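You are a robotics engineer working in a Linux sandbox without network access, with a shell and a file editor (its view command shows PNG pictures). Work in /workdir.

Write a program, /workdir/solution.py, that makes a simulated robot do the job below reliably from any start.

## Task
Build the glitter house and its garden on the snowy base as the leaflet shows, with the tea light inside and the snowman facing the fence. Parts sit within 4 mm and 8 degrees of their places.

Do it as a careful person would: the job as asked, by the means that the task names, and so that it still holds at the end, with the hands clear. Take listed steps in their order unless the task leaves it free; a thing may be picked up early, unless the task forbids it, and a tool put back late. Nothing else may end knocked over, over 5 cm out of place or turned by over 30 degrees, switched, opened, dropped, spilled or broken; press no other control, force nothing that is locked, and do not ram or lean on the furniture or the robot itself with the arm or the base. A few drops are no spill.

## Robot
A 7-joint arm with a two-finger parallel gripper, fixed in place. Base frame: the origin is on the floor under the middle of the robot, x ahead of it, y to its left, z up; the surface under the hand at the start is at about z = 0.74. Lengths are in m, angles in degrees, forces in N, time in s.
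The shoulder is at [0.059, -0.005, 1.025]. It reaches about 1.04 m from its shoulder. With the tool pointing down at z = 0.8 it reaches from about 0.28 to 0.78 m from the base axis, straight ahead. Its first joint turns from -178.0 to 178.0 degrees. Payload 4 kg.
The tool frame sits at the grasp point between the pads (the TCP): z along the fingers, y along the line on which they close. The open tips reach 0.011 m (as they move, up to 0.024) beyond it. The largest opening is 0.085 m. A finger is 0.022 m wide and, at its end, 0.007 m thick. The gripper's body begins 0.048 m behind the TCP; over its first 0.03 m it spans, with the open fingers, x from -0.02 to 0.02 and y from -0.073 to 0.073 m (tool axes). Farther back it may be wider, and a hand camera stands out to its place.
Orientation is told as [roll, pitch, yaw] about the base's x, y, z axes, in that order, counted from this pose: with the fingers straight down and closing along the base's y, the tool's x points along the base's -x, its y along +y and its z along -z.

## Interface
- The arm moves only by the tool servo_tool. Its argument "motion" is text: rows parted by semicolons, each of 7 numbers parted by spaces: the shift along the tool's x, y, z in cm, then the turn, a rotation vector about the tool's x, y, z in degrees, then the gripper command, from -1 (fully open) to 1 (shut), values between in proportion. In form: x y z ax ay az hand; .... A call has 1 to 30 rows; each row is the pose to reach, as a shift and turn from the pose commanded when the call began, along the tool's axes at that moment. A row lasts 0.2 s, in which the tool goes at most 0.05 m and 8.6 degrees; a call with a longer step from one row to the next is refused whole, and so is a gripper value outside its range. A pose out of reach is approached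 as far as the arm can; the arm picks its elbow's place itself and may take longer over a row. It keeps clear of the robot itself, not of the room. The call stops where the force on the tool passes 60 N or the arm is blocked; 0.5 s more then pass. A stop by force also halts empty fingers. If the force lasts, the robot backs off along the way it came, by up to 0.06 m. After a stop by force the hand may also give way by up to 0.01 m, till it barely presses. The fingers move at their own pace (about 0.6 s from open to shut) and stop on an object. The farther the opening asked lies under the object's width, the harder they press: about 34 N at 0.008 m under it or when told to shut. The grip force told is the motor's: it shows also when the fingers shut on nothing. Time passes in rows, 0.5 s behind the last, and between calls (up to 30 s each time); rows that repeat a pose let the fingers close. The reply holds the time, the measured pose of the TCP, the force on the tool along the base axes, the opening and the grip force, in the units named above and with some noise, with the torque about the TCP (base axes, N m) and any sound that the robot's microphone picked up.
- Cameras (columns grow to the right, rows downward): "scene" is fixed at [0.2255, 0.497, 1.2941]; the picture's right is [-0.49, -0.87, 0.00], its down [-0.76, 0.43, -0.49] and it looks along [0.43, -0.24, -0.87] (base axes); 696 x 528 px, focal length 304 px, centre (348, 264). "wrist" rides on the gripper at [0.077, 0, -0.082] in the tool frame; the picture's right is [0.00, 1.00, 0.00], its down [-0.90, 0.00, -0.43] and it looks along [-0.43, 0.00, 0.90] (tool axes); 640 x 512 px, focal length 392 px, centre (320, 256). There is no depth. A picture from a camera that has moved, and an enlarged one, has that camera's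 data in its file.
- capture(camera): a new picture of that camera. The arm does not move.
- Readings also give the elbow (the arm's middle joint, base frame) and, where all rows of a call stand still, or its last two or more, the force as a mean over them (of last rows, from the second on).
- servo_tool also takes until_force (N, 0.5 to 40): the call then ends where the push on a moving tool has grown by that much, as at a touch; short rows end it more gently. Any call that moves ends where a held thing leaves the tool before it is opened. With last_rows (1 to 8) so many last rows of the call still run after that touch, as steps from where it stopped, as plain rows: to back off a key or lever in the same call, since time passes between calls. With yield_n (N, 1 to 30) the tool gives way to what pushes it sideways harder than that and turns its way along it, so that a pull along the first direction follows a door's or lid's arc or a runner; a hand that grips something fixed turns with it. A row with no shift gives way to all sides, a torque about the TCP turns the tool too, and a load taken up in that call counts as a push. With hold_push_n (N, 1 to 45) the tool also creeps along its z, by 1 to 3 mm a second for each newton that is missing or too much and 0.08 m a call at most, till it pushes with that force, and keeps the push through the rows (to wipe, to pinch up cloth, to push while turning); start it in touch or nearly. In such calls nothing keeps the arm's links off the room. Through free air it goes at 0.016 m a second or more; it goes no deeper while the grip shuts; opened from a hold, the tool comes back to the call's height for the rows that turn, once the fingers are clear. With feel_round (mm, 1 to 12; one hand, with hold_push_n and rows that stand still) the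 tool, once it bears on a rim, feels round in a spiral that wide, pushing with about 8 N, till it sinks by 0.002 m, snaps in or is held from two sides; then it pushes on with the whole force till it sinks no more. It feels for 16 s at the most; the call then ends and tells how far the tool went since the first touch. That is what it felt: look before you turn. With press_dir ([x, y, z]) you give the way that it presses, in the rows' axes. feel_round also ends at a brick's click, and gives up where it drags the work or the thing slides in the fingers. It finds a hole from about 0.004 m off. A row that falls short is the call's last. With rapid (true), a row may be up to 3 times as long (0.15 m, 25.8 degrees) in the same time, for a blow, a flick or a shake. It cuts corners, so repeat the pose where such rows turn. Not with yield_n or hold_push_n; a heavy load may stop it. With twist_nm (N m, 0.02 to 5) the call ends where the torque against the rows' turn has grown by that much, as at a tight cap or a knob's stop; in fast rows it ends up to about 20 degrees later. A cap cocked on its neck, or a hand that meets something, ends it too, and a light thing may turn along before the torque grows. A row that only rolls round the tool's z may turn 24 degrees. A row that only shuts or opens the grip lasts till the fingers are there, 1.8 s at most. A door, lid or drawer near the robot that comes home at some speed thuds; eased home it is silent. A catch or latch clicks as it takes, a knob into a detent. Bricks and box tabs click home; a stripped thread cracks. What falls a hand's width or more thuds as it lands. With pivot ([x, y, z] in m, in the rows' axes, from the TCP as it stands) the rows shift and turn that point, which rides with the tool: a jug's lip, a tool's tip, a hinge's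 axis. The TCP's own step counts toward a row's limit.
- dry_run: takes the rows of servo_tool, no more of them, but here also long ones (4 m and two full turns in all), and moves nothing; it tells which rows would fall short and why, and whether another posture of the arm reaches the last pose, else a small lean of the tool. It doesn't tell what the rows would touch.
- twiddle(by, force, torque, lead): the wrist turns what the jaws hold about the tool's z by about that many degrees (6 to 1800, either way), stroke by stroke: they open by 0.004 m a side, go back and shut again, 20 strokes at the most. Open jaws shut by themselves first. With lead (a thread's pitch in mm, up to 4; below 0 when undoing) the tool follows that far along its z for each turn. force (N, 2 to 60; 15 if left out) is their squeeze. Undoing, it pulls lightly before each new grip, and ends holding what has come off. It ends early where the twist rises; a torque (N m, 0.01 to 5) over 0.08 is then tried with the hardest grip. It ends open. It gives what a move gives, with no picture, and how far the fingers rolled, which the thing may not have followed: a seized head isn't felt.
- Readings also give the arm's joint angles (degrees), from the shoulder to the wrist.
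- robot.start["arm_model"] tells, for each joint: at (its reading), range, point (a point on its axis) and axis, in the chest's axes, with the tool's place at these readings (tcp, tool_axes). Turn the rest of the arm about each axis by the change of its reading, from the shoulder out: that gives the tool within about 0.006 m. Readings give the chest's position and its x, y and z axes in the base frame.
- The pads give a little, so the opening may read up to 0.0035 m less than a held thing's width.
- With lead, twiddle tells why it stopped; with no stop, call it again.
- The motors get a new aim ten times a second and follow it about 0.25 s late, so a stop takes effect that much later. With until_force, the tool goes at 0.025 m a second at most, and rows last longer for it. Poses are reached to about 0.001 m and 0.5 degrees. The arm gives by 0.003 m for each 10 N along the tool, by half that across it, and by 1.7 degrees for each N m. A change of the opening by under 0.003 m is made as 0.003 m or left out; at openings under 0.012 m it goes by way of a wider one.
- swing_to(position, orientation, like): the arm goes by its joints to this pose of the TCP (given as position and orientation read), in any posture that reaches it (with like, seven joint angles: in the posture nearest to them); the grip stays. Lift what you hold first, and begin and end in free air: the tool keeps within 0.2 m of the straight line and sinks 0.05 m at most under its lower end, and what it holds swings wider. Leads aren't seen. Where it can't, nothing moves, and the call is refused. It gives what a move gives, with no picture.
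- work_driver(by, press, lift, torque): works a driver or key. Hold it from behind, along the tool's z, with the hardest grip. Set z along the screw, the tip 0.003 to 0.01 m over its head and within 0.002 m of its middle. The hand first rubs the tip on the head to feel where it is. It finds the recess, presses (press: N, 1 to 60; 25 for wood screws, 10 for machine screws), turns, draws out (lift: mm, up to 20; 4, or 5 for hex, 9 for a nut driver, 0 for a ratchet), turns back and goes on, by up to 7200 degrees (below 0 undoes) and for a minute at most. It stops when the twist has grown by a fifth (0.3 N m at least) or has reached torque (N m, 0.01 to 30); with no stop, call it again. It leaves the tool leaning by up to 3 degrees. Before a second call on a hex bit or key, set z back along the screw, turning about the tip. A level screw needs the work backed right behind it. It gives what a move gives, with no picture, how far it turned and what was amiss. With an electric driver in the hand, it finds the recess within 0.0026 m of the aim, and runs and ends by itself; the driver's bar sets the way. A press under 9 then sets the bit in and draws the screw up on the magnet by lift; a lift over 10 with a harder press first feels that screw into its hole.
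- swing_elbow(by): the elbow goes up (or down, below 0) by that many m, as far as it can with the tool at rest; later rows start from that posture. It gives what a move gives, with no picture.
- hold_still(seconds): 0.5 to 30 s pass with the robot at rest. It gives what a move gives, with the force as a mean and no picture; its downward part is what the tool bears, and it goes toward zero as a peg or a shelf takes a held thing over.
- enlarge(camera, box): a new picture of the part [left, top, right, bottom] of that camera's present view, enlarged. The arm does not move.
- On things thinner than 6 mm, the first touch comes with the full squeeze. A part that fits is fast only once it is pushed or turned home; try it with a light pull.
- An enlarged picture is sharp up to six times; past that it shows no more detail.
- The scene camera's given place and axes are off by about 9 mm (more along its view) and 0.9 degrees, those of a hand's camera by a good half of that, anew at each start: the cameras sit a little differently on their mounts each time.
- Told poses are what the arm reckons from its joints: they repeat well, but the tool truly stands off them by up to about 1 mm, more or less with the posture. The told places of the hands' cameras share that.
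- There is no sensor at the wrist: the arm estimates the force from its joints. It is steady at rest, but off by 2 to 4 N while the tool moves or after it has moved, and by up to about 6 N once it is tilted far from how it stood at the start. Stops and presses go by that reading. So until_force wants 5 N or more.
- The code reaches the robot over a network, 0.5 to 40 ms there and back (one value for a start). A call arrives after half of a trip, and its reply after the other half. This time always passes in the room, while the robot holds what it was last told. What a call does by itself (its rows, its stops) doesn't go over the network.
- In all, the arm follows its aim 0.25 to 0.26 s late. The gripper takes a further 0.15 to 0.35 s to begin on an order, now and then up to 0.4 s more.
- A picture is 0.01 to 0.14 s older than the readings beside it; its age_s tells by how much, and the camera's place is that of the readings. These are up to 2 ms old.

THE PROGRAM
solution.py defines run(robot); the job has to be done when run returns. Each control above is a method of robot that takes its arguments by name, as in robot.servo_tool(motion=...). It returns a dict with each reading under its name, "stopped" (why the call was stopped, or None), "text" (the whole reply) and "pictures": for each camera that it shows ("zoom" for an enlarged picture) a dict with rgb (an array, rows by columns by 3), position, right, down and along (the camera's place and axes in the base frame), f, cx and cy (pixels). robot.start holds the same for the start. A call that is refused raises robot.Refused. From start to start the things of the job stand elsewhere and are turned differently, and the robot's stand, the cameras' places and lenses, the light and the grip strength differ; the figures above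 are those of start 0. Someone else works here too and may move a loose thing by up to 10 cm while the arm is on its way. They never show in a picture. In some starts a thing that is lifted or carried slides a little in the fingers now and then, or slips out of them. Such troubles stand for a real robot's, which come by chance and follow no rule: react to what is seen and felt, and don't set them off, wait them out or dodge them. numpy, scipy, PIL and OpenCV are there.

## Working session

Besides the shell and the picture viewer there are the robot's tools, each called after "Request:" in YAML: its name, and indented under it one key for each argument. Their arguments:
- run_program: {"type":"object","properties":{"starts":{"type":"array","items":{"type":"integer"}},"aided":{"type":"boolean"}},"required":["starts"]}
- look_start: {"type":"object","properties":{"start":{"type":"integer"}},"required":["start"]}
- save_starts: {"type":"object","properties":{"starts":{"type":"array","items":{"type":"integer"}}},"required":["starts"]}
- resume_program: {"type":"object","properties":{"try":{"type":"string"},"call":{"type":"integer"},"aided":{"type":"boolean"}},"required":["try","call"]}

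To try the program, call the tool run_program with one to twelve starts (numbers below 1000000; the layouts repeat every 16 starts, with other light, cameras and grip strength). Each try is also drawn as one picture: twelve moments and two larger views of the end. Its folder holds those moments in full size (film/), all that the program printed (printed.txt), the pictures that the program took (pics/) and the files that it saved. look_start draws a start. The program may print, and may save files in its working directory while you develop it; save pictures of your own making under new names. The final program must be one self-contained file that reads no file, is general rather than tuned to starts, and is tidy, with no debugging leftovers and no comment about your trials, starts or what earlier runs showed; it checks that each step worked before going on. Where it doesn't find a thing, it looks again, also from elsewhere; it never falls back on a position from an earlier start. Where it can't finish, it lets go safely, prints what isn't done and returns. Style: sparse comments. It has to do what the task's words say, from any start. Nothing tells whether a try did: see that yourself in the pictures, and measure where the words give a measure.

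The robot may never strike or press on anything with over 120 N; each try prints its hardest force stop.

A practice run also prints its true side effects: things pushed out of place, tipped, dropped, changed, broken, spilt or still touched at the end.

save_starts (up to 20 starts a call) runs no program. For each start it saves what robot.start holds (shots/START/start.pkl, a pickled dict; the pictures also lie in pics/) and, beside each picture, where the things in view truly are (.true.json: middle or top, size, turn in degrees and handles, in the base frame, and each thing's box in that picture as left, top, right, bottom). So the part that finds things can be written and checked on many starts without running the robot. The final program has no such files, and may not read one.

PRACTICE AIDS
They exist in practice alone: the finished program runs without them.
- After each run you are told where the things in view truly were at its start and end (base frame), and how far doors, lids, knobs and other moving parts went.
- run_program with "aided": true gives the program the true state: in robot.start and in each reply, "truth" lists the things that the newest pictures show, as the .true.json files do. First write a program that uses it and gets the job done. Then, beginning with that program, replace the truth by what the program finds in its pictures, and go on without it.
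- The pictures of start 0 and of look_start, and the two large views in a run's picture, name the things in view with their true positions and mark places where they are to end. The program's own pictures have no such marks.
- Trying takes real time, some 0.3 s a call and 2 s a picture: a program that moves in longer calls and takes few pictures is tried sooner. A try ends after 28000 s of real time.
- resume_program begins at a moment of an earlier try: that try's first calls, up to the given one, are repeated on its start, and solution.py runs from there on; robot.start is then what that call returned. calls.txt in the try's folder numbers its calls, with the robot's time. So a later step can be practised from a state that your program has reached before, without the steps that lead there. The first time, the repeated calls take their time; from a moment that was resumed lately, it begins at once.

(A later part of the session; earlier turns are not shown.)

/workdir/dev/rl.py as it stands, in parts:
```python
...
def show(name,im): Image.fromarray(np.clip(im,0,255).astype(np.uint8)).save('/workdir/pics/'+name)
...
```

Request:
run_program:
  starts: [18,21,25,31]
  aided: true

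```text
start 18: the program ran to its end; ended at 2038 s after 1117 calls; force stops 0; side effects: none; picture: runs/016_start18/film.png
truly, at the start (base frame, m): snowy base middle [0.472, 0.418, 0.749], turned 140.0 degrees; picket fence middle [0.218, 0.471, 0.765], turned -45.0 degrees; picket fence middle [0.251, 0.504, 0.765], turned -45.0 degrees; low wall middle [0.283, 0.537, 0.774], turned -45.0 degrees; low wall middle [0.315, 0.569, 0.774], turned -45.0 degrees; door gable middle [0.348, 0.602, 0.792], turned -45.0 degrees; window gable middle [0.38, 0.635, 0.792], turned -45.0 degrees; battery tea light middle [0.34, 0.297, 0.76], turned -68.0 degrees; green tree middle [0.613, 0.334, 0.785], turned -9.0 degrees; gold tree middle [0.427, 0.285, 0.777], turned 113.0 degrees; blue tree middle [0.503, 0.14, 0.77], turned -19.0 degrees; snowman figure middle [0.438, 0.228, 0.77], turned 130.0 degrees; model lamp post middle [0.538, 0.2, 0.775], turned 115.0 degrees; tiny present middle [0.26, 0.407, 0.754], turned -23.0 degrees; red roof middle [0.753, 0.297, 0.774], turned -63.0 degrees; white snowman panel middle [0.674, -0.005, 0.793], turned -45.0 degrees
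truly, at the end (base frame, m): snowy base middle [0.506, 0.325, 0.749], turned 133.0 degrees; picket fence middle [0.534, 0.381, 0.765], turned 133.0 degrees; picket fence middle [0.598, 0.312, 0.765], turned -47.0 degrees; low wall middle [0.483, 0.309, 0.775], turned -137.0 degrees; low wall middle [0.524, 0.266, 0.774], turned -137.0 degrees; door gable middle [0.525, 0.309, 0.792], turned 134.0 degrees; window gable middle [0.417, 0.412, 0.754], turned 86.0 degrees; battery tea light middle [0.503, 0.288, 0.766], turned -86.0 degrees; green tree middle [0.433, 0.333, 0.791], turned -66.0 degrees; gold tree middle [0.531, 0.125, 0.777], turned -147.0 degrees; blue tree middle [0.536, 0.227, 0.776], turned -129.0 degrees; snowman figure middle [0.46, 0.341, 0.77], turned -7.0 degrees; model lamp post middle [0.578, 0.272, 0.781], turned 168.0 degrees; tiny present middle [0.484, 0.422, 0.76], turned 43.0 degrees; red roof middle [0.753, 0.297, 0.774], turned -63.0 degrees; wall stand middle [0.376, 0.476, 0.749], turned -80.0 degrees
window gable: it slipped out of the fingers
window gable: the hand has no room or reach to take it
window gable: the hand has no room or reach to take it
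window gable: the hand has no room or reach to take it
window gable: the hand has no room or reach to take it
window gable: the hand has no room or reach to take it
window gable: the hand has no room or reach to take it
window gable: the hand has no room or reach to take it
low wall: it slipped out of the fingers
blue tree: it slipped out of the fingers
gold tree: it does not go in
gold tree: it does not go in
gold tree: it does not go in
gold tree: it does not go in
green tree: it slipped out of the fingers
present: it slipped out of the fingers
present: the arm fell short of a pose
snowman: it slipped out of the fingers
snowman: the hand has no room or reach to take it
snowman: the hand has no room or reach to take it
snowman: the hand has no room or reach to take it
snowman: the hand has no room or reach to take it
snowman: the hand has no room or reach to take it
snowman: the hand has no room or reach to take it
snowman: the hand has no room or reach to take it
lamp post: it slipped out of the fingers
fence: it slipped out of the fingers
The house and its garden are built.

start 21: the program ran to its end; ended at 1808 s after 923 calls; force stops 0; side effects: none; picture: runs/016_start21/film.png
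truly, at the start (base frame, m): snowy base middle [0.479, 0.466, 0.749], turned -44.0 degrees; picket fence middle [0.237, 0.511, 0.765], turned -49.0 degrees; picket fence middle [0.272, 0.541, 0.765], turned -49.0 degrees; low wall middle [0.306, 0.572, 0.774], turned -49.0 degrees; low wall middle [0.341, 0.602, 0.774], turned -49.0 degrees; door gable middle [0.375, 0.633, 0.792], turned -49.0 degrees; window gable middle [0.41, 0.663, 0.792], turned -49.0 degrees; battery tea light middle [0.541, 0.305, 0.76], turned 130.0 degrees; green tree middle [0.516, 0.24, 0.785], turned 63.0 degrees; gold tree middle [0.429, 0.309, 0.777], turned 31.0 degrees; blue tree middle [0.751, 0.279, 0.77], turned 170.0 degrees; snowman figure middle [0.337, 0.41, 0.77], turned 123.0 degrees; model lamp post middle [0.621, 0.274, 0.775], turned 98.0 degrees; tiny present middle [0.596, 0.088, 0.754], turned 55.0 degrees; red roof middle [0.681, 0.359, 0.774], turned 34.0 degrees; wall stand middle [0.323, 0.587, 0.749], turned -49.0 degrees
truly, at the end (base frame, m): snowy base middle [0.478, 0.465, 0.749], turned -45.0 degrees; picket fence middle [0.291, 0.453, 0.758], turned -50.0 degrees; picket fence middle [0.386, 0.474, 0.765], turned 135.0 degrees; low wall middle [0.458, 0.523, 0.774], turned -135.0 degrees; door gable middle [0.459, 0.481, 0.792], turned -44.0 degrees; green tree middle [0.552, 0.46, 0.791], turned 79.0 degrees; blue tree middle [0.445, 0.562, 0.776], turned -59.0 degrees; model lamp post middle [0.404, 0.515, 0.781], turned 55.0 degrees; red roof middle [0.48, 0.503, 0.83], turned -44.0 degrees; wall stand middle [0.325, 0.589, 0.749], turned -49.0 degrees; glitter house leaflet middle [0.667, 0.625, 0.873], turned -45.0 degrees
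tea light: left the tool
low wall: it slipped out of the fingers
low wall: it slipped out of the fingers
roof: it slipped out of the fingers
blue tree: it slipped out of the fingers
green tree: it slipped out of the fingers
present: it slipped out of the fingers
snowman: it slipped out of the fingers
snowman: the hand has no room or reach to take it
snowman: the hand has no room or reach to take it
snowman: the hand has no room or reach to take it
snowman: the hand has no room or reach to take it
snowman: the hand has no room or reach to take it
snowman: the hand has no room or reach to take it
snowman: the hand has no room or reach to take it
lamp post: it slipped out of the fingers
fence: it slipped out of the fingers
fence: it slipped out of the fingers
fence: it does not go in
fence: the hand has no room or reach to take it
fence: the hand has no room or reach to take it
fence: the hand has no room or reach to take it
fence: the hand has no room or reach to take it
fence: the hand has no room or reach to take it
fence: the hand has no room or reach to take it
The house and its garden are built.

start 25: the program ran to its end; ended at 1317 s after 703 calls; force stops 0; side effects: none; picture: runs/016_start25/film.png
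truly, at the start (base frame, m): snowy base middle [0.585, 0.162, 0.749], turned -2.0 degrees; picket fence middle [0.479, 0.326, 0.765], turned -80.0 degrees; picket fence middle [0.524, 0.334, 0.765], turned -80.0 degrees; low wall middle [0.569, 0.342, 0.774], turned -80.0 degrees; low wall middle [0.615, 0.35, 0.774], turned -80.0 degrees; door gable middle [0.66, 0.359, 0.792], turned -80.0 degrees; window gable middle [0.705, 0.367, 0.792], turned -80.0 degrees; battery tea light middle [0.564, -0.141, 0.76], turned -1.0 degrees; green tree middle [0.525, -0.206, 0.785], turned -41.0 degrees; gold tree middle [0.555, -0.028, 0.777], turned 115.0 degrees; blue tree middle [0.653, -0.212, 0.77], turned -36.0 degrees; snowman figure middle [0.654, -0.128, 0.77], turned -36.0 degrees; model lamp post middle [0.659, -0.033, 0.775], turned 170.0 degrees; tiny present middle [0.44, -0.211, 0.754], turned 52.0 degrees; red roof middle [0.752, -0.162, 0.774], turned -77.0 degrees; wall stand middle [0.592, 0.346, 0.749], turned -80.0 degrees
truly, at the end (base frame, m): snowy base middle [0.584, 0.162, 0.749], turned -2.0 degrees; picket fence middle [0.605, 0.103, 0.765], turned -3.0 degrees; picket fence middle [0.574, 0.038, 0.741], turned 179.0 degrees; low wall middle [0.591, 0.191, 0.774], turned -92.0 degrees; low wall middle [0.53, 0.193, 0.774], turned -92.0 degrees; door gable middle [0.56, 0.161, 0.792], turned -2.0 degrees; window gable middle [0.562, 0.225, 0.793], turned -2.0 degrees; battery tea light middle [0.561, 0.191, 0.766], turned 52.0 degrees; green tree middle [0.642, 0.208, 0.791], turned 1.0 degrees; gold tree middle [0.673, 0.167, 0.783], turned 128.0 degrees; blue tree middle [0.513, 0.214, 0.768], turned 128.0 degrees; snowman figure middle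 [0.624, 0.143, 0.776], turned -1.0 degrees; model lamp post middle [0.496, 0.15, 0.781], turned -64.0 degrees; tiny present middle [0.669, 0.109, 0.76], turned -1.0 degrees; red roof middle [0.752, -0.162, 0.774], turned -77.0 degrees; wall stand middle [0.59, 0.346, 0.749], turned -80.0 degrees
tea light: it slipped out of the fingers
window gable: it slipped out of the fingers
low wall: it slipped out of the fingers
low wall: the hand has no room or reach to take it
low wall: the hand has no room or reach to take it
low wall: the hand has no room or reach to take it
low wall: the hand has no room or reach to take it
low wall: the hand has no room or reach to take it
low wall: the hand has no room or reach to take it
low wall: the hand has no room or reach to take it
low wall: it slipped out of the fingers
door gable: it slipped out of the fingers
blue tree: it slipped out of the fingers
blue tree: the hand has no room or reach to take it
blue tree: the hand has no room or reach to take it
blue tree: the hand has no room or reach to take it
blue tree: the hand has no room or reach to take it
blue tree: the hand has no room or reach to take it
blue tree: the hand has no room or reach to take it
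blue tree: the hand has no room or reach to take it
present: it slipped out of the fingers
snowman: it slipped out of the fingers
lamp post: it slipped out of the fingers
fence: it turned in the fingers
fence: the fingers did not get hold of it
fence: the fingers did not get hold of it
fence: the fingers did not get hold of it
fence: the fingers did not get hold of it
fence: the fingers did not get hold of it
fence: the fingers did not get hold of it
fence: the fingers did not get hold of it
fence: it slipped out of the fingers
The house and its garden are built.

start 31: the program ran to its end; ended at 1400 s after 878 calls; force stops 0; side effects: none; picture: runs/016_start31/film.png
truly, at the start (base frame, m): snowy base middle [0.561, 0.477, 0.749], turned -38.0 degrees; picket fence middle [0.29, 0.518, 0.765], turned -46.0 degrees; picket fence middle [0.324, 0.55, 0.765], turned -46.0 degrees; low wall middle [0.357, 0.582, 0.774], turned -46.0 degrees; low wall middle [0.39, 0.614, 0.774], turned -46.0 degrees; door gable middle [0.423, 0.646, 0.792], turned -46.0 degrees; window gable middle [0.456, 0.678, 0.792], turned -46.0 degrees; battery tea light middle [0.591, 0.276, 0.76], turned 132.0 degrees; green tree middle [0.745, 0.387, 0.785], turned -78.0 degrees; gold tree middle [0.677, 0.321, 0.777], turned 82.0 degrees; blue tree middle [0.667, 0.242, 0.77], turned -151.0 degrees; snowman figure middle [0.479, 0.272, 0.77], turned 15.0 degrees; model lamp post middle [0.431, 0.434, 0.775], turned 118.0 degrees; tiny present middle [0.469, 0.346, 0.754], turned 153.0 degrees; red roof middle [0.628, 0.147, 0.774], turned 61.0 degrees; wall stand middle [0.373, 0.598, 0.749], turned -46.0 degrees
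truly, at the end (base frame, m): snowy base middle [0.56, 0.476, 0.749], turned -38.0 degrees; picket fence middle [0.361, 0.478, 0.764], turned -134.0 degrees; picket fence middle [0.468, 0.474, 0.765], turned -38.0 degrees; low wall middle [0.534, 0.532, 0.774], turned 52.0 degrees; door gable middle [0.54, 0.49, 0.792], turned -38.0 degrees; blue tree middle [0.516, 0.569, 0.776], turned -139.0 degrees; wall stand middle [0.374, 0.6, 0.749], turned -47.0 degrees; glitter house leaflet middle [0.717, 0.633, 0.873], turned -48.0 degrees
tea light: left the tool
low wall: it slipped out of the fingers
low wall: left the tool
low wall: it slipped out of the fingers
blue tree: it slipped out of the fingers
green tree: it slipped out of the fingers
present: it does not go in
present: it does not go in
present: it does not go in
present: it does not go in
lamp post: it slipped out of the fingers
fence: it slipped out of the fingers
fence: the hand has no room or reach to take it
fence: the hand has no room or reach to take it
fence: the hand has no room or reach to take it
fence: the hand has no room or reach to take it
fence: the hand has no room or reach to take it
fence: the hand has no room or reach to take it
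fence: the hand has no room or reach to take it
The house and its garden are built.
```

```bash
cd /workdir; cat > dev/show.sh <<'E'
#!/bin/sh
# show.sh run [from] [n]: compact dev log
grep -v 'touch F\|moved \[-\?[012]\.. -\?[01]\.. -\?[012]\..\] \[-\?[012]\.. -\?[012]\.. -\?[012]\..\]\|!move\|^     find\|close True\|sits True' /workdir/runs/$1/dev.txt | sed 's/ yaw / y/; s/ tilt / t/; s/ y0.0//; s/ t0.0\/0//; s/ t=[0-9]*//; s/ lean 0 / /; s/ cpu [0-9]*//; s/the hand has no room or reach to take it/no room/; /it slipped out/d; s/ grip \[[^]]*\]//' | uniq | cut -c1-150 | tail -n +${2:-1} | head -n ${3:-100}
E
dev/show.sh 016_start18 1 130
```

```text
survey #20 20s mount [-5.4 -1.7 1.2] lost [] leaflet True [-1.1 0.5 0.0] y0.3
tea light #22 q 0.78 to seat [-0.3 -0.5 -0.0]
   in #34 lean 1 off 0.5 0.1
window gable #42 q 0.80 lean 20 to seat [-2.1 -0.1 0.5] y1.0
   DROP #53 at [78 -14 184]
   search #74 q 0.77 at [141 -27 12] [-1.4 -0.1 -0.2] t102.7/103
   !approach: no room
GIVE UP the window gable could not be put in place
low wall #83 q 0.67 lean 10 to seat [-1.2 -0.0 0.5] y0.7
   DROP #99 at [-55 2 85]
   load #101 s 0.83/0.83 moved [-0.4 0.5 -6.1] [0.3 0.1 0.1] err [-0.9 -0.4 0.5] y-0.5 t0.5/1
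   in #101 lean 10 off 1.1 0.5
low wall #109 q 0.72 to seat [-1.3 0.3 0.5] y0.6
   DROP #117 at [84 12 95]
   amiss ['tea light', 'window gable', 'low wall']
   search #141 q 0.88 at [123 32 34] [-0.6 -0.4 -0.5] y0.4
low wall #143 q 0.67 to seat [-0.7 -0.4 0.5] y0.6
   base? #153 [-35.0 93.6 0.0] y7.3
   in #171 lean 1 off 2.1 0.8
   confirm fails door gable #180 0.22
   amiss ['green tree']
   search #199 q 0.83 at [159 -68 52] [-4.2 0.7 -0.5] y-0.4 t0.0/5
door gable #201 q 0.42 to seat [-2.0 0.4 -0.5] y-0.8 t0.0/1
   load #211 s 0.75/0.75 moved [0.3 0.4 3.0] [0.1 -0.1 -0.3] err [-0.4 -0.2 2.8] y-0.1 t0.6/1
   DROP #218 at [-26 -3 104]
   in #220 off 3.3 0.5
blue tree #227 q 0.87 to seat [-0.7 -0.4 0.5]
   DROP #235 at [-133 129 71]
   search #257 q 0.91 at [-133 128 30] [-0.8 0.5 0.5]
blue tree #260 q 0.71 to seat [-0.6 0.5 0.5]
   in #277 off 1.8 0.8
gold tree #286 q 0.81 to seat [-1.2 -0.2 -0.0]
   DROP #305 at [89 7 70]
   load #307 s 0.51/0.63 moved [7.7 0.2 4.0] [0.4 -11.2 0.0] err [0.2 -0.9 -8.9] t11.1/0
   in #313 lean 10 off 4.8 0.5
   sits False q 0.67 [-0.9 -0.1 -0.4]
   amiss ['green tree']
   search #337 q 0.59 at [94 9 55] [-1.1 0.1 -3.0]
gold tree #339 q 0.58 to seat [0.6 -1.3 -3.0]
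   load #352 s 0.58/0.58 moved [2.5 -0.0 -2.6] [0.2 -4.0 0.1] err [0.7 -0.4 -7.7] t3.8/4
   load #372 s 0.59/0.67 moved [2.3 0.0 -3.6] [0.4 -4.0 0.1] err [-0.8 -0.3 -12.4] t3.7/8
   in #375 lean 12 off 2.9 0.2
   sits False q 0.65 [-1.4 -0.0 -1.5] t0.2/0
   amiss ['green tree']
   search #400 q 0.55 at [96 6 55] [-1.4 0.3 -3.0]
gold tree #402 q 0.59 to seat [0.1 -1.1 -3.0]
   load #416 s 0.56/0.69 moved [2.0 0.1 -2.2] [0.3 -3.0 0.0] err [0.8 -1.4 -7.6] t4.1/2
   in #419 lean 6 off 4.0 1.5
   sits False q 0.70 [-0.9 0.2 -1.0] t0.1/0
   amiss ['green tree']
   search #447 q 0.63 at [94 8 55] [-1.0 0.5 -3.0]
gold tree #451 q 0.63 to seat [-2.5 1.7 -3.0]
   load #460 s 0.59/0.59 moved [2.1 0.5 -1.8] [-0.7 -3.8 -0.1] err [-2.2 1.0 -4.6] t3.8/2
   !put_in: it does not go in
   load #506 s 0.90/0.90 moved [-3.7 0.3 1.3] [0.5 5.0 0.2] err [0.2 4.8 -6.4] t4.7/1
   in #510 lean 4 off 1.3 0.7
gold tree #514 q 0.89 to seat [-1.3 0.1 -0.0]
   load #524 s 0.58/0.58 moved [2.7 0.7 -2.0] [0.0 -4.7 -0.0] err [-1.5 -0.0 -1.7] t4.7/1
   !put_in: it does not go in
   load #571 s 0.84/0.84 moved [-2.4 0.4 -0.1] [0.8 3.6 0.0] err [-1.2 1.7 -2.5] t3.9/3
   in #574 lean 3 off 1.3 0.4
gold tree #579 q 0.85 to seat [-1.2 0.1 -0.0]
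   load #597 s 0.59/0.60 moved [4.0 0.0 -2.1] [-0.2 -6.7 0.0] err [-1.2 0.4 -3.6] t6.5/1
   !put_in: it does not go in
   in #641 lean 10 off 1.0 0.1
gold tree #647 q 0.86 to seat [-1.7 -0.1 -0.0]
   load #663 s 0.57/0.62 moved [2.4 0.0 -2.3] [0.4 -3.6 0.0] err [-0.4 -0.7 -5.8] t6.2/3
   !put_in: it does not go in
   load #706 s 0.66/0.66 moved [3.3 0.3 -1.7] [0.3 -5.0 0.1] err [-1.5 3.4 -7.1] t4.9/12
   in #710 lean 16 off 0.7 0.5
   confirm fails gold tree #715 0.00
   search #735 q 0.72 at [-193 146 10] [-1.6 -0.4 0.3] t102.2/101
gold tree #739 q 0.61 lean 32 to stand [-1.8 -0.6 0.3] t102.2/101
   in #755 lean 69 off 0.3 0.3
GIVE UP the gold tree could not be put in place
   confirm fails green tree #760 0.00
   search #778 q 0.78 at [-176 -74 12] [-0.9 -0.3 -0.2] t102.3/101
green tree #780 q 0.72 lean 19 to bed [-1.0 -0.1 -0.2] t102.3/101
   DROP #788 at [206 -74 90]
   search #809 q 0.63 at [207 -160 12] [-1.7 0.2 -0.1] t101.4/101
green tree #813 q 0.72 lean 35 to stand [-1.9 -0.2 -0.1] t101.4/101
   in #827 lean 71 off 2.2 0.7
green tree #831 q 0.91 to seat [-1.2 0.4 0.5]
   in #844 lean 1 off 1.3 1.5
present #851 q 0.60 to seat [-1.8 -0.2 0.0] y-0.2
   DROP #860 at [179 67 100]
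   search #884 q 0.69 at [187 113 9] [-0.5 -0.2 -0.7] t89.3/90
present #886 q 0.62 lean 29 to stand [-0.1 1.3 -0.7] t89.3/90
   !put_in: the arm fell short of a pose
   in #904 lean 60 off 0.5 0.7
present #910 q 0.77 to seat [-1.6 0.1 0.0] y0.1
   load #923 s 0.92/0.92 moved [-1.2 -0.1 -0.6] [-0.0 3.5 0.1] err [-1.1 0.4 -0.3] y-0.3 t3.4/0
   in #923 off 1.4 3.4
snowman #930 q 0.61 to seat [-0.9 0.1 0.5] y1.2
   DROP #939 at [25 16 131]
   search #961 q 0.50 at [42 22 29] [-2.1 0.3 -0.8] t98.4/98
   !approach: no room
GIVE UP the snowman could not be put in place
   confirm fails lamp post #971 0.05
   search #994 q 0.83 at [-124 66 35] [-0.8 0.4 -0.0]
lamp post #996 q 0.74 to seat [-0.7 0.2 -0.0]
   DROP #1004 at [-124 66 131]
   search #1029 q 0.81 at [-124 66 35] [-1.6 0.4 -0.0]
lamp post #1033 q 0.85 to seat [-1.6 0.4 -0.0]
   in #1044 lean 1 off 1.0 0.4
fence #1053 q 0.58 to seat [-1.1 -0.2 -0.0] y-0.4
   load #1066 s 0.00/0.73 moved [-15.6 -1.0 -6.0] [-0.3 30.0 0.4] err [-6.2 5.4 -8.5] y0.4 t29.9/0
   in #1066 off 10.7 29.9
fence #1074 q 0.64 to seat [-1.5 -0.1 -0.0] y-0.7
   DROP #1084 at [22 -58 72]
   search #1105 q 0.74 at [22 -58 25] [-1.8 0.2 -0.0]
fence #1105 q 0.79 None [-1.8 0.2 -0.0]
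inspected #1115
end #1117 sim 2038s real 1921ss
```

```bash
cd /workdir; ls; wc -l src/*.py; cat dev/build.sh; cat dev/show.sh
```

```text
__pycache__
build
dev
pics
runs
shots
solution.py
src
start0
  393 src/a_kit.py
  216 src/b_arm.py
  181 src/c_eyes.py
  236 src/d_match.py
  261 src/e_bench.py
  141 src/f_plan.py
  470 src/g_job.py
 1898 total
#!/bin/sh
# build.sh -> build/sol.py and solution.py with dev overlay; build.sh final -> clean solution.py
cd /workdir; cat src/*.py > build/sol.py
if [ "$1" = final ]; then cp build/sol.py solution.py; else cat build/sol.py dev/hook.py $1 > solution.py; fi
python3 -m py_compile solution.py
#!/bin/sh
# show.sh run [from] [n]: compact dev log
grep -v 'touch F\|moved \[-\?[012]\.. -\?[01]\.. -\?[012]\..\] \[-\?[012]\.. -\?[012]\.. -\?[012]\..\]\|!move\|^     find\|close True\|sits True' /workdir/runs/$1/dev.txt | sed 's/ yaw / y/; s/ tilt / t/; s/ y0.0//; s/ t0.0\/0//; s/ t=[0-9]*//; s/ lean 0 / /; s/ cpu [0-9]*//; s/the hand has no room or reach to take it/no room/; /it slipped out/d; s/ grip \[[^]]*\]//' | uniq | cut -c1-150 | tail -n +${2:-1} | head -n ${3:-100}
```

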